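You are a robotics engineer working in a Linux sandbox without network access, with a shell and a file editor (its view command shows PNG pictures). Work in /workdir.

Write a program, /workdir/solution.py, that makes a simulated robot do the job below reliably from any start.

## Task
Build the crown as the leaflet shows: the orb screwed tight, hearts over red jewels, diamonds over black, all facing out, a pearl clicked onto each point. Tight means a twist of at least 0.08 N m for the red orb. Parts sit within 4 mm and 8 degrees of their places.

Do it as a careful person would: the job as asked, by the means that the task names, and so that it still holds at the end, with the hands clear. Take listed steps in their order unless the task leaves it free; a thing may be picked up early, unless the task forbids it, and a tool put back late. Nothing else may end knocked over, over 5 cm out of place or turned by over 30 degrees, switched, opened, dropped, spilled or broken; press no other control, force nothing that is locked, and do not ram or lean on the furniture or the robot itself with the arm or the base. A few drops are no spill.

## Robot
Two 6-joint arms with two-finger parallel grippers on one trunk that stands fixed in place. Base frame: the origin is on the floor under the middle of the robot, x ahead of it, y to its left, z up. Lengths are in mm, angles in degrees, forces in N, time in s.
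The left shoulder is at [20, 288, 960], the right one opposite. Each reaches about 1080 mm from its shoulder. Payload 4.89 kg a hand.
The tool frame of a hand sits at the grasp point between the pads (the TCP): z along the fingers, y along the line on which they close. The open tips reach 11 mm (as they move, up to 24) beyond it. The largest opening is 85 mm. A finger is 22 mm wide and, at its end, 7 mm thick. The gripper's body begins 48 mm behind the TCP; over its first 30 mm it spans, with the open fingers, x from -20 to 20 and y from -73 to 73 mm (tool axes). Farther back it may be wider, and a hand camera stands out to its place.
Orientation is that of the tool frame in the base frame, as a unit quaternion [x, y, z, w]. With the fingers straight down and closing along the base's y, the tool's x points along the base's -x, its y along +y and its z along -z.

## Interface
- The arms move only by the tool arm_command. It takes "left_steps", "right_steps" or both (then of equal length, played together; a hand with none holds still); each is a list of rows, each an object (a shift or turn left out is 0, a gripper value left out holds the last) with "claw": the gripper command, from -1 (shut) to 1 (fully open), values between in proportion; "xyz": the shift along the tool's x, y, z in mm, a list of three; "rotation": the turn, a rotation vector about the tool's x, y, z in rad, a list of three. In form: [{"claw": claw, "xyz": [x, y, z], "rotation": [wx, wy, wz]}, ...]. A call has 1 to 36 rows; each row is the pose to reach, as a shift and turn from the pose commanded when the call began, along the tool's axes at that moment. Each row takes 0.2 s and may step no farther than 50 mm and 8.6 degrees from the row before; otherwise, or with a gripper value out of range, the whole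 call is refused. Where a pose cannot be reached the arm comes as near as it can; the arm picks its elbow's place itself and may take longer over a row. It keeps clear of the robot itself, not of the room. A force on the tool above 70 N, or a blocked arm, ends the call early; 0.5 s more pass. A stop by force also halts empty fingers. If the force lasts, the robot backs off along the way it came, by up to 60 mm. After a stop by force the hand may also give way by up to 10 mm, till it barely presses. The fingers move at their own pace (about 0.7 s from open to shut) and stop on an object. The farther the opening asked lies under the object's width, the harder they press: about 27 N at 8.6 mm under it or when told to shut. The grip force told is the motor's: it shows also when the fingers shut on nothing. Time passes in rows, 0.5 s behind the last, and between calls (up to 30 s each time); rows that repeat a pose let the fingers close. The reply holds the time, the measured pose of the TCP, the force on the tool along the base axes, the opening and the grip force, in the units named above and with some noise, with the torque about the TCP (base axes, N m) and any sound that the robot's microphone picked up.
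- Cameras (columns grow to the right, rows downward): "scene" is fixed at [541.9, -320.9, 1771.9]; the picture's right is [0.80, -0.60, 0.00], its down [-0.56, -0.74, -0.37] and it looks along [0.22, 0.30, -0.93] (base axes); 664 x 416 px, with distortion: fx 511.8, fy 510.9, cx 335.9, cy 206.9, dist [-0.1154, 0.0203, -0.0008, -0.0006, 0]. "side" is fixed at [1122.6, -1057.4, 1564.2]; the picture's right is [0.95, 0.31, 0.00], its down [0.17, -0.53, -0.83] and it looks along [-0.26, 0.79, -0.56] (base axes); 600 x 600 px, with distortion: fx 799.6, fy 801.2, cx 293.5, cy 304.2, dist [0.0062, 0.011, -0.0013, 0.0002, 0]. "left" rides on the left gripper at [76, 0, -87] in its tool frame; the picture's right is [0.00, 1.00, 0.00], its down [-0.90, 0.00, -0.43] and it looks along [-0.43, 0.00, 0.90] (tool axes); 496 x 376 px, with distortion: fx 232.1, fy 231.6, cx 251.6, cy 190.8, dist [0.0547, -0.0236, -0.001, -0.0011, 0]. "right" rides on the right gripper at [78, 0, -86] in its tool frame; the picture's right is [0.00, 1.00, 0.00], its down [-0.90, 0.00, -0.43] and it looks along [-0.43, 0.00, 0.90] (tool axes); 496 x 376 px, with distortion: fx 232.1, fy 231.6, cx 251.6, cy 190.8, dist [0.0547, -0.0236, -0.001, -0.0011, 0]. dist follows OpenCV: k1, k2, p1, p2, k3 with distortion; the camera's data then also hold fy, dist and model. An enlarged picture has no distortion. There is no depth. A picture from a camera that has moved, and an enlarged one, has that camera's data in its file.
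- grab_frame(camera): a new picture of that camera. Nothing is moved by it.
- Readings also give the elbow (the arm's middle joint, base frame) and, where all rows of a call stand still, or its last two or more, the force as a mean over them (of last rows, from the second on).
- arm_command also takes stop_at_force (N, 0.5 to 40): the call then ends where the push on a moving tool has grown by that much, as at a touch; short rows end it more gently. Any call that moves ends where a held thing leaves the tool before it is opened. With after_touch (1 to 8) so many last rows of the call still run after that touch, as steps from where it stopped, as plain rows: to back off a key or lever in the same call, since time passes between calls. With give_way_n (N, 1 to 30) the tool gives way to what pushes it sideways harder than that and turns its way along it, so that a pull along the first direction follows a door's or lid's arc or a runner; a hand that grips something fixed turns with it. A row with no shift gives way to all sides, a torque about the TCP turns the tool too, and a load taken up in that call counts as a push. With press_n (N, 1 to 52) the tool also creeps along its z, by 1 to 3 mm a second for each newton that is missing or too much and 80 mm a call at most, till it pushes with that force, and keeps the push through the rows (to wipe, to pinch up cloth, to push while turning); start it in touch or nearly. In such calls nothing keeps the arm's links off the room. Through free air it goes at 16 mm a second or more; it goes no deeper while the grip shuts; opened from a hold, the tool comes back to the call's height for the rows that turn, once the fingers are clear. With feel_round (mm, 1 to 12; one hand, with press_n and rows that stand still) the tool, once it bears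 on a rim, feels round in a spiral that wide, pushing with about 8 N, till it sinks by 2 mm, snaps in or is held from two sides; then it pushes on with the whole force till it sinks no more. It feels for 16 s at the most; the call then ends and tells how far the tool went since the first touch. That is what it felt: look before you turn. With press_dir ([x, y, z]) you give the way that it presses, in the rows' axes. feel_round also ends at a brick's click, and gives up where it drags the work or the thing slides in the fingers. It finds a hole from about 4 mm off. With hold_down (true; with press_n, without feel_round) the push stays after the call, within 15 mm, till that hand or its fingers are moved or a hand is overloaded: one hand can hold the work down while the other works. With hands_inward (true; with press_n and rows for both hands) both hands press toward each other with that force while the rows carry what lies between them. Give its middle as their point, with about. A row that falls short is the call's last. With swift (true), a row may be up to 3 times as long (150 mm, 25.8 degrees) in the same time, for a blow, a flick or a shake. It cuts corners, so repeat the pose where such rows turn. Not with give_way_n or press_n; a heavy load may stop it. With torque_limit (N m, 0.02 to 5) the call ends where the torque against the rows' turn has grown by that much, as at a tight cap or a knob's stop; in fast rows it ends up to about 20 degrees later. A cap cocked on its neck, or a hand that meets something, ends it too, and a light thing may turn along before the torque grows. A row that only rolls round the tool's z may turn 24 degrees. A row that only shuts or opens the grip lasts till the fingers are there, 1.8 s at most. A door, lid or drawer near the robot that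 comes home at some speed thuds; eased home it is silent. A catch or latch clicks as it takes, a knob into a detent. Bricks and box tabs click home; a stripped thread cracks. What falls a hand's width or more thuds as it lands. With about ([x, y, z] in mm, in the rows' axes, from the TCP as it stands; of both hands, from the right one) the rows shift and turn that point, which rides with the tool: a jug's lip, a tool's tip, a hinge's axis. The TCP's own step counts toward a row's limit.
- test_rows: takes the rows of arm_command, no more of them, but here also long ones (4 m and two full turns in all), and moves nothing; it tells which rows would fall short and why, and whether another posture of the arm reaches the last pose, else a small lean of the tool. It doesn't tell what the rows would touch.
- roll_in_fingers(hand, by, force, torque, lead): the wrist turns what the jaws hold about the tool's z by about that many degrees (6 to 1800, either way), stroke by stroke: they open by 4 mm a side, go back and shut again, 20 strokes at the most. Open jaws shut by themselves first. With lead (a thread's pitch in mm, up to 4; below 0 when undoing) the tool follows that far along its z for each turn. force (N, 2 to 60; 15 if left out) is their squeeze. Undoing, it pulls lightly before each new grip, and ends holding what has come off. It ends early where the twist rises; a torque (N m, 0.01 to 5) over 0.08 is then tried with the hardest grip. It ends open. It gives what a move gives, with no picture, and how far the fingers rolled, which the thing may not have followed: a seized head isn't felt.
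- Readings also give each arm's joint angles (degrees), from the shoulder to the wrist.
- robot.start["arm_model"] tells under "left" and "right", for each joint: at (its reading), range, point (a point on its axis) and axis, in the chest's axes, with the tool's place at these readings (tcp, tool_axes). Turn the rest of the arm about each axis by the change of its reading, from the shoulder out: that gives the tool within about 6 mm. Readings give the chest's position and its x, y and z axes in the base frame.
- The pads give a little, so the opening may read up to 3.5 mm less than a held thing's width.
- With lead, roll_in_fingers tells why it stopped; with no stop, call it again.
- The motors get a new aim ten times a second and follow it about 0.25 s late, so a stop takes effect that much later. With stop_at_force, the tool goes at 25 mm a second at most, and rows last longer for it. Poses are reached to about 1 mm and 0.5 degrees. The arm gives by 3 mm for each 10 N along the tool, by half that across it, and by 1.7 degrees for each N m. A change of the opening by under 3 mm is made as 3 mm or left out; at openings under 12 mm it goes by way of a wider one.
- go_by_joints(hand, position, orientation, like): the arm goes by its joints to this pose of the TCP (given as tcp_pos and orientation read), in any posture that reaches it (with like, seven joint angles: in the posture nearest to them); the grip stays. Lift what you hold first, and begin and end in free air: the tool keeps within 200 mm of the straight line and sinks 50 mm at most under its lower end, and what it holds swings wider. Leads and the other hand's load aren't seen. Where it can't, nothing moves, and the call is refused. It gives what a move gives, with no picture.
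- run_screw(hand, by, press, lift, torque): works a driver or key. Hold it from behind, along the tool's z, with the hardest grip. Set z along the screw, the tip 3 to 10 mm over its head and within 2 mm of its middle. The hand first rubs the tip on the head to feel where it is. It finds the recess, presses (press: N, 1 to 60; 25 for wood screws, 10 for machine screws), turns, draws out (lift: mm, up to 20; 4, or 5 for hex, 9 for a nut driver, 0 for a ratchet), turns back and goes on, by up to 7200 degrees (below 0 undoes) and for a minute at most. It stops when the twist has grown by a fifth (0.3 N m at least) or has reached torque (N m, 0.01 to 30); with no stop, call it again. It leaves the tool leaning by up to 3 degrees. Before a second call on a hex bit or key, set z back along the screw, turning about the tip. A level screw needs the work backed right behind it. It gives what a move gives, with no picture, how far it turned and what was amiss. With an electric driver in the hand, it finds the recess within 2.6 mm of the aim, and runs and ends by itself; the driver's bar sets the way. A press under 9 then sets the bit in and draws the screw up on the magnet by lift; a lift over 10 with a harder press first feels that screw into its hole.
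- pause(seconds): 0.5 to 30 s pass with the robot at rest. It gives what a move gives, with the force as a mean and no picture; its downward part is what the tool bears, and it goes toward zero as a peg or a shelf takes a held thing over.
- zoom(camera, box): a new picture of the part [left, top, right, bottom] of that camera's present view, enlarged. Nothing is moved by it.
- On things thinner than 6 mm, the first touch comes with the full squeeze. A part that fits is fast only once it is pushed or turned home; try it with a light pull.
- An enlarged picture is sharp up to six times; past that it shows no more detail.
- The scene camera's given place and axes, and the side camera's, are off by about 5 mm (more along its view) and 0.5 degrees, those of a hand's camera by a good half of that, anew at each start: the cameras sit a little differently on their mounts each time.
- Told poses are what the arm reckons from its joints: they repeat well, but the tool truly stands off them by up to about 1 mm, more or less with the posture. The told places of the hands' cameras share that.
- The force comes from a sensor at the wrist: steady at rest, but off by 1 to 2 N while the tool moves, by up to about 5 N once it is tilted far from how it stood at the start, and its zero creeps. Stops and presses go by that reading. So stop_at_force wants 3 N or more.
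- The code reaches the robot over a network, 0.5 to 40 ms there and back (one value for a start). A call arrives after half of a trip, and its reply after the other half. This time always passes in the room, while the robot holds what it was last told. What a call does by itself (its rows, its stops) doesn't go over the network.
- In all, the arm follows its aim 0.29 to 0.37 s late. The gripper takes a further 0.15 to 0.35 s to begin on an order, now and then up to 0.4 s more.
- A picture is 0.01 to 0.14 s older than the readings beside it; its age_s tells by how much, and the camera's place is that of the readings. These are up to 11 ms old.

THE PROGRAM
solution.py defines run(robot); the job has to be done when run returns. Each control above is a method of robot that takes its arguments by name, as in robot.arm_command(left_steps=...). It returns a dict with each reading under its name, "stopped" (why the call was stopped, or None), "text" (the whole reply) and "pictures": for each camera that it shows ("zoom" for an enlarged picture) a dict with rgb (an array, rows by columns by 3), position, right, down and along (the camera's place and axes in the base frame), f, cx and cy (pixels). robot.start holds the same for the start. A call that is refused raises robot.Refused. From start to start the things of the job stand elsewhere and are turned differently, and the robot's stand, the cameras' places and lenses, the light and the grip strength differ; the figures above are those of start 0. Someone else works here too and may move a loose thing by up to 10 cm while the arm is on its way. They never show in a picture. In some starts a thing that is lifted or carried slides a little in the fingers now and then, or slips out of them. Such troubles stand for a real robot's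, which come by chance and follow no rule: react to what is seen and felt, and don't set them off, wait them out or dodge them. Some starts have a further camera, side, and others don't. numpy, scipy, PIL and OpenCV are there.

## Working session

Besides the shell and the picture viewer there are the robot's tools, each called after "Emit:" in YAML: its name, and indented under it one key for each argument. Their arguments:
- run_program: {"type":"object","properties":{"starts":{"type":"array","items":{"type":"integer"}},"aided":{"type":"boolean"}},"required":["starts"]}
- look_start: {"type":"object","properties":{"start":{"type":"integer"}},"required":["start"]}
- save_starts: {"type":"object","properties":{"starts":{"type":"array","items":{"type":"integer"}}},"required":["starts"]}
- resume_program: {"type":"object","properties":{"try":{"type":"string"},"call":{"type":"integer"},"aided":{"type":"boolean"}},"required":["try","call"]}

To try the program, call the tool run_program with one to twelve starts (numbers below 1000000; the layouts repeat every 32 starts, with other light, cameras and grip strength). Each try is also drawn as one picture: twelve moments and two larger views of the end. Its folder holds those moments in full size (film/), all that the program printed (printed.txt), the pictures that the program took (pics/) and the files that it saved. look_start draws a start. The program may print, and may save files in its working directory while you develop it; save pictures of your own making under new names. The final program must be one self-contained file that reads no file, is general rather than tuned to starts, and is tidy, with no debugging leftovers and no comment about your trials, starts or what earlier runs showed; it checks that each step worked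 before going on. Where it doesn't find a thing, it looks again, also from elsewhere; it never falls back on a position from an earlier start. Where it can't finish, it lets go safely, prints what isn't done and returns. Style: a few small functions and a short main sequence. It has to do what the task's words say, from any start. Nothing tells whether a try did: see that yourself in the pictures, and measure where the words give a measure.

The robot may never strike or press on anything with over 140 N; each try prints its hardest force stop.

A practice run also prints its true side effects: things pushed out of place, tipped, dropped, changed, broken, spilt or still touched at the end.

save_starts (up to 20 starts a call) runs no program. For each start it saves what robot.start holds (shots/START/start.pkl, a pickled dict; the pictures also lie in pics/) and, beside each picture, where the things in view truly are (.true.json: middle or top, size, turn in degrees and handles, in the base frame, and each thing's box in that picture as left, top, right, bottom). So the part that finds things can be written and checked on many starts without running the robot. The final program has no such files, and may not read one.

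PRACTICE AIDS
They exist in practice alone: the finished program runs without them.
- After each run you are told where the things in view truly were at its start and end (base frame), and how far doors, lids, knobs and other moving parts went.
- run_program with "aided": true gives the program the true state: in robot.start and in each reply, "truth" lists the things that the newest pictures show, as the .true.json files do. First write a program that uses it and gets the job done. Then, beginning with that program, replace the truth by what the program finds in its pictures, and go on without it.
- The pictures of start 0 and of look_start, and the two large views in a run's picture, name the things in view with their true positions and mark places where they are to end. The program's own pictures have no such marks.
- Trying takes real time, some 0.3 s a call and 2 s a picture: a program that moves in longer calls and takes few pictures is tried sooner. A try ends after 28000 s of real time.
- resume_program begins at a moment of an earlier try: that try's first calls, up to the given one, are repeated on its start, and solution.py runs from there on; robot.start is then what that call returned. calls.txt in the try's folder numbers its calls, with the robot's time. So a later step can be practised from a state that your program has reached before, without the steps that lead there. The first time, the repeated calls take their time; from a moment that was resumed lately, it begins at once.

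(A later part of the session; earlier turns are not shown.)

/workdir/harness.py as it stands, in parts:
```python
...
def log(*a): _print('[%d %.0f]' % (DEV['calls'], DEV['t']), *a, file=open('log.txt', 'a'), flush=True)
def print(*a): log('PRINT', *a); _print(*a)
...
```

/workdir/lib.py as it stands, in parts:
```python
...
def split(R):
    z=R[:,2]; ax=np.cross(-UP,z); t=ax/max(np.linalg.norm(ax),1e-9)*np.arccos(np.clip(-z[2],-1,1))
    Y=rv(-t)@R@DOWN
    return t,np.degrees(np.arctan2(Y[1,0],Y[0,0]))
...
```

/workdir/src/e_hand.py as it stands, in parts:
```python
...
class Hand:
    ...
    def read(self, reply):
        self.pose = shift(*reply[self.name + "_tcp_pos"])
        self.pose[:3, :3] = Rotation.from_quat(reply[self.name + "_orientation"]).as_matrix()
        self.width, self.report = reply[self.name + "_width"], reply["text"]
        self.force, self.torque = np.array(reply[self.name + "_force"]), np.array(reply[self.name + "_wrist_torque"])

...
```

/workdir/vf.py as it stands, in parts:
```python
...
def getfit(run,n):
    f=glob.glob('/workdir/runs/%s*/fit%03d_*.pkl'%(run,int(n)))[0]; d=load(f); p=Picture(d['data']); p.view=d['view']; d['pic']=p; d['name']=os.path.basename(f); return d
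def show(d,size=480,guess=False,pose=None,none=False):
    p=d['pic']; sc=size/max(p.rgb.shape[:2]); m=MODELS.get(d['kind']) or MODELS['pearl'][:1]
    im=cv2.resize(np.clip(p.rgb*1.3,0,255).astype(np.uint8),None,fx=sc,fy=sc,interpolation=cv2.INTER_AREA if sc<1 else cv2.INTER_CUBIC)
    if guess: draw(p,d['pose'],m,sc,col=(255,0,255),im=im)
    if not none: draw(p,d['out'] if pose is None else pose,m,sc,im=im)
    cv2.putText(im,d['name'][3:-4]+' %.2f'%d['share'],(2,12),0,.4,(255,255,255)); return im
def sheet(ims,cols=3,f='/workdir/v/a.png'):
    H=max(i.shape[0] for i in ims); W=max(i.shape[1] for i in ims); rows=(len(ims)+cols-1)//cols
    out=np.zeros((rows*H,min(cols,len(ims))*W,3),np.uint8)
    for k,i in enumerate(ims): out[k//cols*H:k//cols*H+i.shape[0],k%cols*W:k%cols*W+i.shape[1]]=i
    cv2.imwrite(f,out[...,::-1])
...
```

```bash
cd /workdir; cat > lg.py <<'E'
import sys,glob,re
f=glob.glob('/workdir/runs/%s*/log.txt'%sys.argv[1])[0]; a,b=(list(map(int,sys.argv[2:4]))+[0,9999][len(sys.argv[2:4]):]); L=open(f).read().split('\n'); out=[]
for i,l in enumerate(L):
    if not l: continue
    n=int(l[1:].split()[0])
    if not a<=n<=b: continue
    if 'find_band' in l and 'find_band' in L[i+1]: continue
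    if 'changed: []' in l or 'read_block' in l and 'fit' in l or '  spare' in l and '-v' not in sys.argv or 'force on the tool changed' in l or 'ball_part' in l: continue
    l=re.sub(r' +',' ',l).replace('[ ','[').replace('find_','').replace('. ',' ').replace('.]',']'); l=re.sub(r' \d+\.\ds$','',l); l=re.sub(r'^\[(\d+) \d+\]',r'\1',l).replace('fit','')
    print(l[:190])
E
python3 lg.py 016_start67 0 260
```

```text
3 001_calibrate_pads q 0.87 d [-2.6 -0.9 4.5] [-0.1 -0 0.2]
4 002_calibrate_pads q 0.86 d [-0.9 1.6 7 ] [0.1 0 -0.2]
4 == survey; left: o s h h h d d d p p p p p p
8 004_band_band q 0.69 d [-0 0 -0] [0 0 0.2] err [0.8 0.8 0.6] dyaw -59.9 lean 0.1/0
13 005_inspect_block_block q 0.57 d [-0.7 4.1 -2.3] [-0.1 0 1 ] err [-0.2 -2.2 -1.8] dyaw -0.0 lean 0.1/0
13 read_block 
13 -> [('heart', 173), ('diamond', 173), ('diamond', 173)]
17 012_inspect_block_block q 0.56 d [-0.7 -3.4 -2.6] [0.1 -0.1 -0 ] err [1.2 -1.5 -2.1] dyaw -0.0 lean 0.2/0
17 read_block 
17 -> [('heart', -176), ('diamond', -176), ('heart', -176)]
17 take 0.09 right orb at [944.7 -295.1 754.9] tilt 15 roll 1 -> [734.8 4.7 827.4] tilt 15 roll 10
21 020_ball_orb q 0.45 d [-0.2 -0.6 -0.3] [-1.4 0.2 0 ] err [-1.2 -0.1 0.5] dyaw 0.0 lean 82.7/83
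21 -> (False, 46.4)
21 rearrange 
21 take -0.46 right orb at [945.8 -295.6 755.1] tilt 30 roll -148 -> [660.7 130.9 763.8] tilt 53 roll -4
24 022_ball_orb q 0.62 d [-0.3 0 -0.1] [-0.3 -0.5 -0 ] err [-0.4 0 0.6] dyaw 0.0 lean 82.0/83
26 touch False off [0.3 -0.3 0.3] F [-0.2 0.3 -0.8] Tz 0.0 w 46.4
28 -> (True, 29.2)
28 lay_down 
32 touch True off [0.1 0 1.8] F [-0.2 0.1 -0.2] Tz 0.0 w 29.2
34 take 0.31 left orb at [660.8 131 764.1] tilt 15 roll -1 -> [734.8 4.7 827.4] tilt 15 roll -1
39 024_ball_orb q 0.49 d [-0.8 0.3 0.6] [0 0 -0] err [0.7 1.3 1 ] dyaw 0.0 lean 0.0/0
41 touch False off [0.5 0 0.4] F [-0.1 0.5 -0.3] Tz 0.04 w 46.4
43 -> (True, 29.6)
43 put_on orb [734.8 4.7 827.4]
45 026_band_band q 0.67 d [-0 0 0] [0 0 -0] err [0.5 0.6 0.8] dyaw 0.0 lean 0.2/0
46 027_held_orb q 0.28 d [-0.6 0.4 0.2] [-0.3 -0.3 0 ] err [-0.5 1.2 1.1] dyaw 0.0 lean 0.8/1
48 touch True off [0.3 0.6 5.3] F [0.1 0.4 0.7] Tz 0.04 w 29.6
50 == survey; left: s h h h d d d p p p p p p
53 changed: [('red orb', [735, 4, 826], -167, 0)]
53 screw_orb 
56 029_band_band q 0.62 d [0 0 0] [-0 0 -0] err [0.6 0.8 0.6] dyaw -0.2 lean 0.1/0
60 touch False off [-0.4 -0.1 2.1] F [-0.5 0.9 4.6] Tz 0.04 w 29.6
67 touch False off [-0.3 -0 2 ] F [-0.5 0.8 4.1] Tz 0.04 w 29.6
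74 touch False off [-0.3 -0 2.1] F [-0.3 1.6 5 ] Tz 0.04 w 29.6
81 ! ['stopped in row 5 (left hand): the torque grew by the amount asked; the commanded pose is now the measured one']
81 touch True off [-0.2 -0.4 2.1] F [0.2 0.9 1.4] Tz -0.1 w 29.2
86 step False off [-0 -0 5.4] F [-2.5 1.4 9.9] Tz 0.2 w 29.6
87 step False off [0.3 -0.5 5.2] F [0 -0.7 8.8] Tz 0.21 w 29.2
88 step False off [0.3 -0.6 5 ] F [-1.5 -0.1 9.2] Tz 0.39 w 28.8
90 == survey; left: h h h d d d p p p p p p
96 031_band_band q 0.63 d [0 0 0.1] [0 0 -0] err [0.5 0.8 0.7] dyaw 0.0 lean 0.1/0
96 take 0.21 left heart at [730.4 199.6 764.2] tilt 30 roll -66 -> [660.9 -9.8 786.4] tilt 30 roll -42
99 032_point_heart q 0.58 d [0.3 -1.9 1.1] [0.4 -0.2 0 ] err [1 0.6 -1.4] dyaw 0.0 lean 0.2/0
101 touch False off [-0.1 0.4 0 ] F [-0.3 0 2.6] Tz -0.03 w 18.4
103 -> (True, 6.0)
103 put_on heart [660.9 -9.8 786.4]
105 034_band_band q 0.59 d [-0 0 0] [0 0 -0] err [0 0.8 0.4] dyaw 0.1 lean 0.1/0
106 035_held_heart q 0.67 d [-0.3 -0 2.5] [-0.4 0.7 -0.4] err [-0 0.1 0.4] dyaw -0.7 lean 0.6/1
108 touch False off [0.2 0.5 0.6] F [-0.2 0.2 2.9] Tz 0.01 w 5.6
111 036_point_heart q 0.49 d [-0.7 -0.4 0.7] [-0.1 -0.1 -0.4] err [0.2 0.7 0.9] dyaw -0.3 lean 0.2/0
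111 == survey; left: h h d d d p p p p p p
114 changed: [('heart point', [661, -10, 818], -79, 0)]
114 take 0.09 right heart at [846.3 -185.8 764.7] tilt 30 roll 64 -> [785 -52.5 785.9] tilt 30 roll -155
117 037_point_heart q 0.60 d [-0.2 -1.3 2.4] [0.3 -0.1 -0.1] err [-0.3 -0.5 0.3] dyaw -0.1 lean 0.2/0
119 touch False off [-0.1 0.4 -0 ] F [0.2 -0.5 1.2] Tz -0.03 w 17.6
121 -> (True, 4.0)
121 put_on heart [785 -52.5 785.9]
125 039_band_band q 0.55 d [0 -0 -0] [-0 0 0] err [0.2 -0.4 -0.3] dyaw 0.1 lean 0.1/0
126 040_held_heart q 0.63 d [0.3 0.1 0.2] [0 -0.2 0.5] err [0.7 0.4 -0.1] dyaw 0.7 lean 0.3/0
128 touch True off [0.1 -0.2 19.7] F [0.1 -0.8 0.3] Tz 0.03 w 4.0
131 042_band_band q 0.56 d [-0 -0 0] [-0 -0 -0] err [0.3 -0.4 -0.1] dyaw 0.1 lean 0.1/0
132 043_held_heart q 0.62 d [-0.1 -0 0.3] [-0 0 0.2] err [0.5 -0.4 -0.1] dyaw 0.3 lean 0.3/0
134 touch True off [0 0.2 19.2] F [-0.2 -0.1 -0.5] Tz 0.02 w 4.0
137 045_band_band q 0.54 d [-0 0 -0] [-0 -0 -0] err [-0.1 0.2 0.1] dyaw 0.2 lean 0.1/0
138 046_held_heart q 0.61 d [0 -0 -0.2] [0 -0 -0.1] err [0.5 -0.6 0.4] dyaw 0.1 lean 0.4/1
140 touch False off [0.4 -0.7 1.2] F [-0.9 -0.5 2.3] Tz 0.03 w 4.0
143 047_point_heart q 0.56 d [0.7 -0.4 0.7] [-0.1 -0.2 -0.5] err [0 0.2 0.5] dyaw -0.3 lean 0.2/0
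143 == survey; left: h d d d p p p p p p
146 changed: [('heart point', [786, -53, 818], 41, 0)]
146 turn_crown 
156 051_band_band q 0.55 d [0 0 0] [0 -0 0.1] err [0.3 0.8 0.7] dyaw 0.3 lean 0.2/0
156 take -0.09 left heart at [870 209.3 764.5] tilt 30 roll -69 -> [792.5 57 786.1] tilt 30 roll 147
159 052_point_heart q 0.55 d [-0.5 -2.5 2.5] [0 -0.1 0 ] err [0.4 0.8 0.3] dyaw 0.0 lean 0.1/0
161 touch False off [0.9 0.3 -0.2] F [-0.4 0.4 2.5] Tz -0.01 w 18.4
163 -> (True, 4.0)
163 put_on heart [792.5 57 786.1]
167 054_band_band q 0.32 d [0.2 0.2 0.4] [-0.2 -0.4 0 ] err [0.8 0.2 -1.7] dyaw 0.4 lean 1.1/0
168 055_held_heart q 0.66 d [-1 -0.1 0.7] [-0.1 0.3 -0.5] err [0.9 1 0.8] dyaw -0.3 lean 0.0/0
170 touch True off [0.4 0 19.5] F [0.7 0.2 -1 ] Tz 0.02 w 4.0
173 057_band_band q 0.29 d [-0.4 -0.6 -2.7] [-0.3 -0.7 0.2] err [0.7 0.7 -2.4] dyaw 0.5 lean 0.7/0
174 058_held_heart q 0.68 d [0 -0 0] [0 -0 0] err [0.5 0.9 0.1] dyaw -0.7 lean 1.3/1
176 touch True off [0.2 0.4 3.5] F [1.1 1 -1.2] Tz -0.02 w 4.0
179 059_point_heart q 0.46 d [0.2 0.6 1.5] [0.5 0.6 0.5] err [0.4 0.4 -0.2] dyaw -0.0 lean 0.2/0
179 == survey; left: d d d p p p p p p
182 changed: [('crown band', [736, 4, 776], 132, 0), ('heart point', [663, 28, 818], -108, 0), ('heart point', [792, 56, 818], 133, 0), ('heart point', [752, -70, 818], 12, 0), ('red orb', [
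182 take 0.04 right diamond at [707.4 -168.7 764.6] tilt 15 roll 66 -> [680.6 -46.6 782.2] tilt 15 roll 106
185 060_point_diamond q 0.81 d [-0.2 -1.9 2.4] [0.1 -0 0.1] err [-0.2 -0.8 0.3] dyaw 0.0 lean 0.0/0
187 touch False off [-0.6 0 0.3] F [0.5 -0.5 0.8] Tz -0.01 w 18.0
189 -> (True, 6.0)
189 put_on diamond [680.6 -46.6 782.2]
191 062_band_band q 0.54 d [-0 0 0] [-0 -0 -0] err [-0 -0 0.3] dyaw 0.5 lean 0.2/0
192 063_held_diamond q 0.80 d [-0.3 0.2 0.6] [0 0.1 0.7] err [0.3 -0.5 0.3] dyaw -0.0 lean 0.7/1
194 touch False off [-0.7 -0.1 1 ] F [-0.5 -0.7 3.2] Tz 0.01 w 6.0
197 064_point_diamond q 0.60 d [0.6 -0.4 0.8] [0.1 0 -0.1] err [0.1 -0.4 0.7] dyaw 0.4 lean 0.3/0
197 == survey; left: d d p p p p p p
200 changed: [('amond point', [679, -47, 807], -48, 0)]
200 take -0.03 right diamond at [776.8 -177.3 764.7] tilt 15 roll 68 -> [808.4 -18.9 786 ] tilt 15 roll -123
203 065_point_diamond q 0.69 d [-0.3 -1.5 2.2] [0.3 0 0.1] err [0.3 -0.7 0.1] dyaw 0.1 lean 0.2/0
205 touch False off [0.3 -0.1 -0.5] F [0.5 0 1.6] Tz 0.0 w 18.0
207 -> (True, 6.0)
207 put_on diamond [808.4 -18.9 786 ]
211 067_band_band q 0.44 d [-0 -0 -0] [0 0 -0] err [-0.3 0.4 -0 ] dyaw 0.5 lean 0.1/0
212 068_held_diamond q 0.71 d [-1.2 0.1 0.8] [-0.1 0.1 1.1] err [-0.1 0.5 0.3] dyaw 0.0 lean 0.5/0
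214 touch False off [-0 -0.4 1 ] F [-1.6 -0.7 4.3] Tz 0.03 w 6.0
217 069_point_diamond q 0.53 d [0.3 -0.3 0.6] [0.3 -0.1 -0.1] err [0.3 0.1 0.3] dyaw 0.4 lean 0.4/0
217 == survey; left: d p p p p p p
220 changed: [('amond point', [808, -19, 807], 72, 0)]
220 take -0.04 left diamond at [800.2 204.4 764.4] tilt 15 roll -73 -> [719.3 78.6 785.6] tilt 15 roll -148
223 070_point_diamond q 0.59 d [-1.9 -2.5 0.7] [-0.7 -0 0.3] err [0.9 0.8 -1.7] dyaw 0.3 lean 0.8/0
225 touch False off [-0.8 0.3 0.3] F [0 0.5 1.7] Tz 0.03 w 18.0
227 -> (True, 6.0)
227 put_on diamond [719.3 78.6 785.6]
230 072_band_band q 0.40 d [-0 -0 -0] [-0 -0 -0] err [0.2 1 0.7] dyaw 0.3 lean 0.1/0
231 073_held_diamond q 0.69 d [-0.7 0.1 0.5] [-0.5 1 0.4] err [0.9 -0.2 -2.1] dyaw 1.9 lean 0.9/1
233 touch False off [-0.3 0.3 0.3] F [0.7 1.1 1.6] Tz 0.04 w 6.0
236 074_point_diamond q 0.51 d [0.7 -0 0.9] [-0.1 -0.1 -1.2] err [0.8 0.8 1.3] dyaw 0.1 lean 0.1/0
236 == survey; left: p p p p p p
239 changed: [('amond point', [719, 79, 807], -169, 0)]
239 take 0.36 right pearl at [664.7 -331.1 751 ] tilt 15 roll 5 -> [679.1 -46.2 853.9] tilt 15 roll 2
241 076_ball_pearl q 0.84 d [0.5 0 -0.6] [-0 0 0] err [-0.4 -0.6 -0.6] dyaw 0.0 lean 0.0/0
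243 touch False off [0.7 0 -0.5] F [0 0.1 0.5] Tz 0.01 w 32.0
245 -> (True, 17.6)
245 put_on pearl [679.1 -46.2 853.9]
247 078_band_band q 0.29 d [0.3 -0.1 -0.4] [-0.1 -0.3 -0.4] err [-1.6 -0.9 0.1] dyaw 1.2 lean 0.7/0
248 079_pin_diamond q 0.54 d [-3.1 0.2 0.7] [0.3 -0 -1.5] err [0.4 -0.3 0.5] dyaw -1.4 lean 0.9/0
249 080_held_pearl q 0.45 d [-4.1 0.3 3.6] [-0.8 -9 -0 ] err [-4 -1.9 3 ] dyaw 0.0 lean 8.9/0
251 082_band_band q 0.28 d [0.2 -0 -0.3] [-0.1 -0.2 0 ] err [-1.2 -0.5 -0.1] dyaw 1.2 lean 0.9/0
252 083_pin_diamond q 0.63 d [0.3 0.1 0.2] [-0.4 -0.2 0.9] err [0.3 -0 0.2] dyaw -0.5 lean 0.7/0
253 084_held_pearl q 0.44 d [-0.3 -0 0.2] [-0.2 -1 0 ] err [-3 -1.5 3.7] dyaw 0.0 lean 2.1/8
255 touch True off [0.4 -0.3 10.2] F [-0.2 0.1 0.6] Tz 0.01 w 17.6
258 086_band_band q 0.29 d [0.2 -0.1 -0.4] [-0 -0.3 1.8] err [-1.4 -1.6 -0.1] dyaw 0.9 lean 0.8/0
259 087_pin_diamond q 0.66 d [-0.1 0.2 0 ] [0.2 -0.3 -0.3] err [0.1 -0.2 0.2] dyaw -1.1 lean 0.5/0
260 088_held_pearl q 0.44 d [-0.1 0 0.1] [0 -0.3 -0 ] err [-3.4 -1.4 3.9] dyaw 0.0 lean 0.9/9
```

```bash
cd /workdir; python3 lg.py 016_start67 261 400 | grep -v "band_band\|pin_" | head -30; python3 vf.py 016_start67 5 43 54 78 79 80
```

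```text
262 touch True off [0.3 0 10.5] F [-0.1 0.2 1.1] Tz 0.01 w 17.6
267 092_held_pearl q 0.44 d [-0 0 0] [0 -0.1 -0 ] err [-3.2 -1.1 4.2] dyaw 0.0 lean 0.5/10
269 touch True off [-0.2 0.1 9.3] F [-0.1 -0.4 0.3] Tz 0.02 w 17.6
274 096_held_pearl q 0.44 d [0 0 0] [-0.2 0.4 0 ] err [-3.6 -1.4 4.6] dyaw 0.0 lean 0.6/10
276 touch True off [0.2 0.4 5 ] F [0.3 -0.1 1.2] Tz 0.02 w 17.6
277 PRINT Trouble: the pearl does not go home
277 == survey; left: p p p p p p
278 ! ['heard: thud, thud']
280 changed: [('amond point', [468, -320, 4], 152, 87), ('pearl', [378, -500, 1080], 152, 9)]
280 put_on pearl [678.5 -47.5 853.7]
284 PRINT Trouble: the diamond is not where it was expected
284 == survey; left: p p p p p p
287 changed: [('pearl', [380, -500, 1084], 152, 9)]
287 put_on pearl [678.5 -47.2 853.4]
291 PRINT Trouble: the diamond is not where it was expected
291 == survey; left: p p p p p p
294 put_on pearl [678.5 -47.2 853.5]
298 PRINT Trouble: the diamond is not where it was expected
298 == survey; left: p p p p p p
301 changed: [('pearl', [380, -501, 1081], 152, 9)]
301 put_on pearl [678.6 -47.1 853.5]
305 PRINT Trouble: the diamond is not where it was expected
305 == survey; left: p p p p p p
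308 put_on pearl [678.6 -47.2 853.7]
312 PRINT Trouble: the diamond is not where it was expected
314 PRINT Not done: ['pearl', 'pearl', 'pearl', 'pearl', 'pearl', 'pearl']
```

View /workdir/v/a.png

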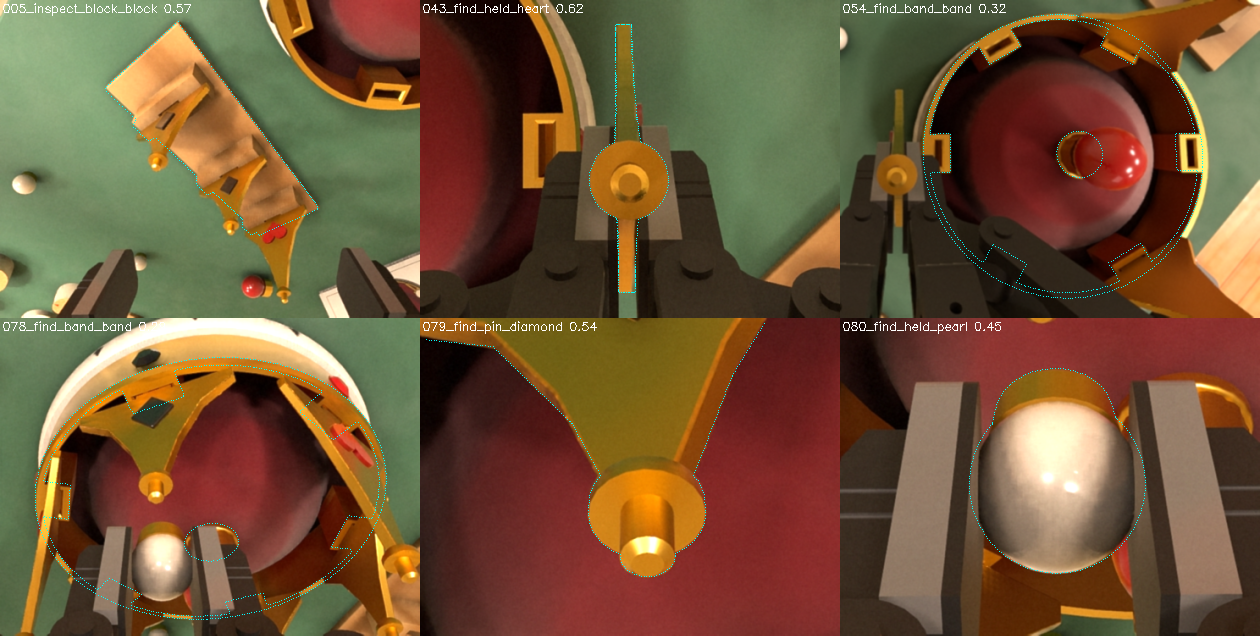

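```bash
cd /workdir; python3 lg.py 016_start33 17 50 | grep -v "survey"| cut -c1-150; echo; python3 lg.py 016_start36 17 25| cut -c1-150; echo;  python3 lg.py 016_start37 17 45| cut -c1-150; echo; python3 lg.py 016_start43 20 235 | grep "touch T\|step\|held_\|band_band\|take\|turn"| cut -c1-140 | tail -n 24
```

```text
17 020_ball_orb q 0.53 d [-0.8 1.4 -0.5] [8.1 0.6 -0 ] err [1.1 0.6 1.1] dyaw 0.0 lean 83.2/83
17 -> (False, 46.5)
17 rearrange 
17 take -0.25 left orb at [757.5 219.7 755.6] tilt 30 roll 15 -> [671.2 17.3 763.8] tilt 54 roll -7
19 022_ball_orb q 0.64 d [0 -0 0] [-2.1 -0.5 -0 ] err [1.1 0.5 0.3] dyaw 0.0 lean 82.0/83
21 touch False off [0.3 -0.3 0.4] F [-1 -2.2 -0.5] Tz -0.11 w 46.5
23 -> (True, 29.2)
23 lay_down 
26 touch True off [0.4 0.3 1.8] F [3.1 3 3.2] Tz -0.46 w 29.2
28 take 0.24 left orb at [671.7 17.6 764.1] tilt 15 roll -8 -> [795.5 -54.5 827 ] tilt 15 roll -14
30 024_ball_orb q 0.30 d [-1.4 -0.4 0.4] [7.3 0.5 0 ] err [5.7 -2.3 -3.2] dyaw 0.0 lean 83.0/0
30 PRINT Trouble: the orb is not where it was expected
33 changed: [('red orb', [670, 17, 759], 139, 0)]
33 rearrange 
33 take -0.02 left orb at [674 22 754.9] tilt 30 roll -6 -> [670 -110 763.8] tilt 52 roll -7
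36 026_ball_orb q 0.53 d [-0 -0 -0.7] [-0 -0 -0] err [0.7 0.1 -0.3] dyaw 0.0 lean 0.0/0
36 -> (False, 46.5)
36 take 0.24 left orb at [670.7 17.1 763.1] tilt 15 roll -8 -> [795.5 -54.5 827 ] tilt 15 roll -14
38 028_ball_orb q 0.29 d [-0.2 0.2 1.1] [5.3 0.4 0 ] err [6.6 -2.7 -4.3] dyaw 0.0 lean 82.9/0
38 PRINT Trouble: the orb is not where it was expected
41 rearrange 
41 take -0.18 right orb at [679.2 12.1 754.9] tilt 30 roll -43 -> [670 -110 763.8] tilt 52 roll 4
44 030_ball_orb q 0.54 d [-0 0 -0.6] [0 0 0] err [0.4 -0.7 -0.2] dyaw 0.0 lean 0.0/0
44 -> (False, 46.5)
44 take 0.24 left orb at [670.4 16.3 763.2] tilt 15 roll -8 -> [795.5 -54.5 827 ] tilt 15 roll -14
49 032_ball_orb q 0.26 d [0.1 -0.9 0.9] [8.2 0.5 0 ] err [6.2 -3.1 -4.6] dyaw 0.0 lean 83.1/0
49 PRINT Trouble: the orb is not where it was expected

19 020_ball_orb q 0.44 d [-0.2 0 0.2] [-9.8 0.4 -0 ] err [-0.7 0.3 0.6] dyaw 0.0 lean 83.0/83
19 -> (False, 46.4)
19 rearrange 
19 take -0.51 right orb at [774.2 -415.2 755.1] tilt 40 roll -5 -> [714.8 -5.6 763.8] tilt 43 roll 85
21 022_ball_orb q 0.21 d [-0.2 -0.1 -1.3] [-0.6 0.1 0 ] err [-0.6 0.2 0.4] dyaw 0.0 lean 82.6/83
21 PRINT Trouble: the orb is not where it was expected
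21 == survey; left: o s h h h d d d p p p p p p
23 rearrange 
23 take -0.50 right orb at [773 -415 754.9] tilt 40 roll -5 -> [710 -10 763.8] tilt 43 roll 84
25 024_ball_orb q 0.21 d [-0.3 -0 -1.4] [-0.5 0 -0 ] err [-0.4 0.1 0.4] dyaw 0.0 lean 82.5/83
25 PRINT Trouble: the orb is not where it was expected
25 == survey; left: o s h h h d d d p p p p p p

18 012_inspect_block_block q 0.58 d [1.6 -2.5 -3.1] [0.1 -0.1 1.5] err [1.8 -1.7 -2.6] dyaw -0.5 lean 0.1/0
18 read_block 
18 -> [('diamond', -135), ('diamond', -135), ('heart', -135)]
18 take 0.36 right orb at [572.9 -91 754.9] tilt 15 roll -5 -> [768.9 -62.7 826.7] tilt 15 roll -6
20 020_ball_orb q 0.48 d [-0.1 0.4 -0.5] [-4.6 0.4 0 ] err [0.3 0.1 0.4] dyaw 0.0 lean 82.9/83
20 -> (False, 46.4)
20 rearrange 
20 take 0.03 right orb at [562.6 -94.4 755 ] tilt 45 roll -20 -> [414.9 -3 763.8] tilt 39 roll 3
23 022_ball_orb q 0.47 d [0.1 -0 -0.1] [5.1 -0.2 0 ] err [1 0.2 0.2] dyaw 0.0 lean 82.3/83
25 touch False off [-0.2 0.1 -0.4] F [2.3 -0.2 0.6] Tz 0.02 w 46.4
27 -> (True, 29.2)
27 lay_down 
30 touch True off [0.1 0.3 1.9] F [1.6 -0.1 2.2] Tz 0.07 w 29.2
32 take 0.42 right orb at [415.1 -2.7 764.2] tilt 15 roll -6 -> [768.9 -62.7 826.7] tilt 15 roll 10
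34 024_ball_orb q 0.22 d [0.7 -0.2 2 ] [-3.6 0.5 0 ] err [5.4 2.1 -5 ] dyaw 0.0 lean 83.0/0
34 PRINT Trouble: the orb is not where it was expected
34 == survey; left: o s h h h d d d p p p p p p
37 changed: [('red orb', [416, -2, 759], -141, 0)]
37 rearrange 
37 take 0.15 right orb at [423.1 1.7 754.9] tilt 30 roll -4 -> [450 70 763.8] tilt 52 roll 1
40 026_ball_orb q 0.54 d [-0.1 0 -1.1] [0 0 0] err [-0.6 -0.9 -0.7] dyaw 0.0 lean 0.0/0
40 -> (False, 46.4)
40 take 0.42 right orb at [415.4 -2.9 762.7] tilt 15 roll -6 -> [768.9 -62.7 826.7] tilt 15 roll 10
42 028_ball_orb q 0.21 d [0.9 -0.2 2.1] [-3.2 0.5 0 ] err [5.1 1.7 -5.3] dyaw 0.0 lean 83.0/0
42 PRINT Trouble: the orb is not where it was expected
42 == survey; left: o s h h h d d d p p p p p p
45 rearrange 
45 take 0.15 right orb at [422.7 1.2 754.9] tilt 30 roll -4 -> [450 70 763.8] tilt 52 roll 1

151 touch True off [0.5 0.4 19.6] F [0.4 1.5 1.6] Tz -0.13 w 4.2
154 053_band_band q 0.46 d [-0 0 -0] [-0 -0.1 -0 ] err [0.3 0.4 0.1] dyaw 0.5 lean 0.2/0
155 054_held_heart q 0.50 d [0 -0 0.4] [-0.1 -0.1 0.1] err [0.8 -0.8 0.4] dyaw 2.3 lean 0.1/1
157 touch True off [0 -0.2 20.4] F [0.5 1.6 0.8] Tz -0.11 w 4.2
160 056_band_band q 0.46 d [0 0 -0.1] [0 -0.1 -0 ] err [0.4 0.2 0 ] dyaw 0.3 lean 0.2/0
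161 057_held_heart q 0.51 d [-0 0 -0.3] [0.1 0 -0 ] err [0.7 -0 0.2] dyaw 1.8 lean 0.6/1
169 take 0.11 left diamond at [620.6 50.1 764.4] tilt 15 roll -8 -> [737.8 -29.6 785.6] tilt 15 roll -119
179 061_band_band q 0.56 d [0 -0 -0] [0 -0 0] err [0.8 0.7 0.6] dyaw 0.2 lean 0.0/0
180 062_held_diamond q 0.82 d [-0.9 -0.2 -0.8] [-2.3 0.7 -0.3] err [0.4 -0.3 -2.8] dyaw 0.9 lean 2.5/1
188 take 0.06 right diamond at [752.3 -372.7 763.7] tilt 15 roll -42 -> [743.3 -160.5 786.1] tilt 15 roll -34
196 066_band_band q 0.47 d [-0 -0 0] [0.1 -0 0 ] err [-0.7 0.4 0.4] dyaw 0.0 lean 0.2/0
197 067_held_diamond q 0.58 d [-1.7 0.4 -0.1] [-0.9 1.6 1.4] err [0.7 1.2 -3.1] dyaw 1.7 lean 1.9/1
199 touch True off [0.2 0.6 14.1] F [-0.1 0.2 -2.5] Tz 0.02 w 6.1
202 069_band_band q 0.49 d [-0 -0 0.1] [0.1 -0 -0 ] err [-0.6 0.3 0 ] dyaw 0.5 lean 0.2/0
203 070_held_diamond q 0.65 d [0.2 0 -0 ] [-0.1 -0.2 -0.5] err [1 -0 -3.1] dyaw 1.8 lean 0.3/2
211 take -0.00 right diamond at [809.9 -333 763.8] tilt 15 roll -46 -> [852.4 -95.8 785.3] tilt 15 roll 73
221 074_band_band q 0.38 d [0 -0 0] [-0 0.1 0 ] err [-0.1 -1 0.2] dyaw -0.4 lean 0.4/0
222 075_held_diamond q 0.68 d [-1.1 0.7 -0.2] [-1.1 1.4 1 ] err [-0.5 -0.2 -3.7] dyaw 1.5 lean 2.0/1
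224 touch True off [-0.5 0.4 15.7] F [-1 -1.2 0.6] Tz 0.06 w 6.1
227 077_band_band q 0.47 d [0 -0 0] [-0 0.1 0 ] err [0.5 -0.7 0.3] dyaw -0.2 lean 0.3/0
228 078_held_diamond q 0.64 d [-0.1 0.1 -0.2] [0 0.1 0.8] err [-0.9 0 -3.9] dyaw 2.3 lean 0.3/2
230 touch True off [-0.3 -0.6 16.6] F [-0.5 -1.2 0.4] Tz 0.05 w 6.1
233 080_band_band q 0.49 d [0 -0 -0] [-0 0.1 -0 ] err [-0.6 -0.9 0.6] dyaw -0.2 lean 0.3/0
234 081_held_diamond q 0.66 d [0.1 -0.1 0.2] [0 -0.1 -0.2] err [-1 -0.1 -3 ] dyaw 2.5 lean 0.4/2
```

```bash
cd /workdir; python3 lg.py 016_start41 30 300 | grep -v "survey\|point_\|touch False.*w 1[78]\|->.(T"| cut -c1-150
```

```text
31 take 0.20 left orb at [713.5 10.1 763.8] tilt 15 roll 8 -> [913.1 133.3 826.8] tilt 15 roll 1
33 024_ball_orb q 0.48 d [-0.8 0.3 0.5] [0 0 0] err [-0.7 -0.2 0.9] dyaw 0.0 lean 0.0/0
35 touch False off [0.7 -0.4 -0.8] F [0.1 0.3 0.9] Tz 0.01 w 46.3
37 put_on orb [913.1 133.3 826.8]
39 026_band_band q 0.73 d [-0 0 0] [0 -0 -0] err [-0 0.2 0.6] dyaw 0.5 lean 0.3/0
40 027_held_orb q 0.25 d [-1 -0.4 -0.2] [1.4 -4.4 0 ] err [-1.1 -0.2 0.5] dyaw 0.0 lean 4.5/1
40 PRINT Trouble: the orb is not where it was expected
43 changed: [('red orb', [378, 499, 1079], 174, 15)]
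43 put_on orb [913.1 133 827.4]
46 029_band_band q 0.72 d [-0 0 0] [0 -0 -0] err [-0.3 0.2 0.6] dyaw 0.6 lean 0.2/0
47 030_held_orb q 0.27 d [-1 -0.3 -0.2] [1.3 -4.3 0 ] err [-1 -0.3 0.2] dyaw 0.0 lean 4.1/1
49 touch True off [0.8 0.6 6 ] F [-1.1 -0.8 1.1] Tz 0.0 w 29.6
54 changed: [('red orb', [915, 134, 826], 144, 0)]
54 screw_orb 
57 032_band_band q 0.68 d [0 -0 -0] [-0 0.1 0 ] err [0.5 -1.3 0.5] dyaw -0.4 lean 0.3/0
61 touch False off [-0.5 0.1 2.5] F [-0.4 0.5 4.1] Tz 0.04 w 28.9
68 touch False off [0 -0.3 2.7] F [-0.3 0.5 3.4] Tz 0.03 w 28.9
75 touch False off [-0.8 -0.1 2.7] F [-0.8 0 4 ] Tz 0.03 w 28.9
82 ! ['stopped in row 5 (left hand): the torque grew by the amount asked; the commanded pose is now the measured one']
82 touch True off [-0.1 -0 2.5] F [-0.2 0.7 0.7] Tz -0.13 w 28.9
87 step False off [0 -0.1 5.3] F [-1.4 0 8.9] Tz 0.4 w 29.1
92 changed: [('crown band', [915, 133, 776], 168, 0), ('red orb', [915, 133, 823], 136, 0)]
95 034_band_band q 0.69 d [-0 0 -0.1] [0 -0 0.5] err [0.5 0.5 0.3] dyaw -0.1 lean 0.2/0
95 take 0.18 left heart at [783 295.5 763.7] tilt 30 roll 77 -> [843.2 110 785.8] tilt 30 roll 115
102 put_on heart [843.2 110 785.8]
104 037_band_band q 0.63 d [0 0 0] [0 0 -0] err [0.4 -0.6 0.5] dyaw -0.1 lean 0.2/0
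105 038_held_heart q 0.74 d [0.5 0.3 -2.8] [0.9 -0.5 0.1] err [0.1 -0.6 0.5] dyaw 0.2 lean 0.9/1
107 touch False off [-0.7 0.2 0.3] F [-1.9 -1.1 4.6] Tz 0.12 w 3.9
113 changed: [('heart point', [843, 110, 818], -73, 0)]
113 turn_crown 
123 043_band_band q 0.60 d [0 0.1 0 ] [0 -0 0] err [0 0.6 0.2] dyaw 0.2 lean 0.3/0
123 take 0.04 left heart at [923 295.6 764 ] tilt 30 roll 79 -> [956.6 70 785.4] tilt 30 roll -131
130 put_on heart [956.6 70 785.4]
134 046_band_band q 0.57 d [-0 0 0.1] [-0.1 -0 -0 ] err [1 0.1 0.3] dyaw 0.0 lean 0.2/0
135 047_held_heart q 0.60 d [-0 1.4 -17.7] [-1.7 -0.3 -0.1] err [0.6 -0.6 1.5] dyaw 0.1 lean 2.0/2
137 049_band_band q 0.56 d [-0 -0 0.1] [-0.1 -0 -0 ] err [0.7 -0.1 0.6] dyaw 0.1 lean 0.2/0
138 050_held_heart q 0.56 d [0 -0 -0.4] [-0 -0 -0.1] err [-0.2 -0.5 1.2] dyaw 0.0 lean 0.3/0
140 touch False off [0 -0.4 0.9] F [0.4 1.4 0.8] Tz -0.03 w 3.9
146 changed: [('crown band', [915, 134, 776], 153, 0), ('heart point', [839, 129, 818], -87, 0), ('heart point', [957, 70, 818], 33, 0), ('red orb', [
146 turn_crown 
156 055_band_band q 0.57 d [-0.1 0 0.1] [0 0.1 0.4] err [-0.7 1.3 0.2] dyaw 0.1 lean 0.4/0
156 take -0.32 left heart at [915.2 -99.3 764 ] tilt 50 roll 118 -> [961.3 74.5 785.2] tilt 50 roll -130
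163 put_on heart [961.3 74.5 785.2]
168 058_band_band q 0.44 d [0 -0.1 0.1] [0.1 -0.1 -0.1] err [0.6 0.2 0.4] dyaw -0.2 lean 0.3/0
169 059_held_heart q 0.66 d [0 -1.2 -0.3] [-1.2 0.1 -1.3] err [1 -0.1 -2.8] dyaw -2.2 lean 1.6/1
171 touch True off [-0.7 0 16.2] F [2.5 3.2 -2.6] Tz -0.1 w 5.7
174 061_band_band q 0.45 d [0 -0 0.1] [0 -0 0] err [1.1 -0 0.7] dyaw 0.2 lean 0.2/0
175 062_held_heart q 0.67 d [-0.1 -0 0.3] [0.2 -0.5 -0.2] err [0.9 -0.4 -2 ] dyaw -1.5 lean 1.0/1
177 touch False off [-0.4 -0.4 0.3] F [2 2.5 -1.8] Tz -0.06 w 5.7
183 changed: [('crown band', [914, 135, 776], 38, 0), ('heart point', [943, 205, 818], 158, 0), ('heart point', [839, 123, 818], -82, 0), ('heart poin
183 take -0.08 left diamond at [853 295.5 763.9] tilt 15 roll -85 -> [868.1 193.7 786 ] tilt 15 roll -132
190 put_on diamond [868.1 193.7 786 ]
192 066_band_band q 0.63 d [0 -0 -0] [0 -0.1 0 ] err [0.9 -0.5 1.1] dyaw 0.3 lean 0.3/0
193 067_held_diamond q 0.39 d [0.4 2.9 -0.9] [-3.8 1.6 -2 ] err [-8.6 -6.6 11.2] dyaw -0.7 lean 4.1/25
195 touch False off [-0 -0.1 1.7] F [-0.2 1.7 3.1] Tz 0.01 w 4.4
198 PRINT Trouble: the diamond is not where it was expected
201 changed: [('crown band', [920, 127, 776], 38, 0), ('heart point', [949, 198, 818], 158, 0), ('heart point', [845, 116, 818], -82, 0), ('amond poin
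201 take -0.22 right diamond at [776.1 -115.3 763.8] tilt 20 roll 76 -> [886.7 63.9 786.6] tilt 20 roll 133
208 put_on diamond [886.7 63.9 786.6]
210 071_band_band q 0.53 d [-0 -0 0] [0 -0.1 -0 ] err [1.2 -0.3 0.3] dyaw 0.1 lean 0.2/0
211 072_held_diamond q 0.65 d [-1.1 0 -1.3] [-3.4 0.3 1.3] err [0.4 -0.3 0.7] dyaw -0.2 lean 2.9/3
213 074_band_band q 0.51 d [-0 -0 0] [0 -0.1 -0 ] err [1.2 -0.1 0.4] dyaw 0.0 lean 0.3/0
214 075_held_diamond q 0.63 d [0.1 -0 -0.2] [-0.1 -0.1 0.3] err [0.2 -0 0.9] dyaw 0.4 lean 0.4/0
216 touch True off [0.1 -0 18.1] F [-0.1 -0.5 -0.4] Tz 0.04 w 6.0
219 077_band_band q 0.52 d [-0 -0 -0] [0 -0 -0] err [0.2 -0.6 0.2] dyaw 0.1 lean 0.1/0
220 078_held_diamond q 0.65 d [-0.1 -0 -0 ] [0 0.1 0.1] err [0.6 0.2 0.5] dyaw -0.1 lean 0.3/0
222 touch True off [0.3 0.1 18.4] F [-0.1 -0.6 -0.5] Tz 0.05 w 6.0
225 080_band_band q 0.50 d [-0 -0 0] [0 -0.1 -0 ] err [0.9 -0.3 0.4] dyaw 0.2 lean 0.3/0
226 081_held_diamond q 0.64 d [0 0 0] [0 -0 0.1] err [0.4 -0.2 1.1] dyaw 0.1 lean 0.4/0
228 touch True off [0.1 0.1 18.9] F [0.1 -0.5 -0.5] Tz 0.04 w 6.0
231 083_band_band q 0.51 d [-0 -0 0] [0 -0 0] err [0.9 0.2 0.3] dyaw 0.3 lean 0.2/0
232 084_held_diamond q 0.62 d [0 -0 -0] [-0 0 0.1] err [0.5 -0.7 0.1] dyaw 0.3 lean 0.1/0
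234 touch False off [-0.6 -0.1 0.6] F [0 -0.2 1 ] Tz 0.04 w 6.0
240 changed: [('amond point', [893, 58, 807], -22, 0)]
240 turn_crown 
250 089_band_band q 0.42 d [0 -0 0] [-0 0 0.6] err [0.4 0.8 0.2] dyaw -0.0 lean 0.2/0
250 PRINT Trouble: the jewels cannot be told apart
253 changed: [('crown band', [921, 129, 776], -47, 0), ('heart point', [995, 107, 818], 73, 0), ('amond point', [848, 152, 807], -107, 0), ('heart poi
256 091_band_band q 0.42 d [-0 -0 0] [-0 0 -0] err [0.4 0.6 0.4] dyaw -0.1 lean 0.2/0
256 PRINT Trouble: the jewels cannot be told apart
262 093_band_band q 0.42 d [-0 -0 0] [-0 0 0] err [0.5 0.8 0.2] dyaw -0.1 lean 0.2/0
262 PRINT Trouble: the jewels cannot be told apart
268 095_band_band q 0.43 d [-0 -0.1 0 ] [-0.1 -0 -0 ] err [0.2 0.3 0.2] dyaw -0.1 lean 0.2/0
268 PRINT Trouble: the jewels cannot be told apart
270 PRINT Not done: ['diamond', 'pearl', 'pearl', 'pearl', 'pearl', 'pearl', 'pearl']
```

```bash
cd /workdir; python3 - <<'E'
from vf import *
sheet([show(getfit(r,n),430) for r,n in [('016_start41',67),('016_start41',47),('016_start43',78),('016_start33',24),('016_start36',22),('016_start41',27),('016_start41',89),('016_start43',57),('016_start41',59)]])
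E
```

```text
(no output)
```

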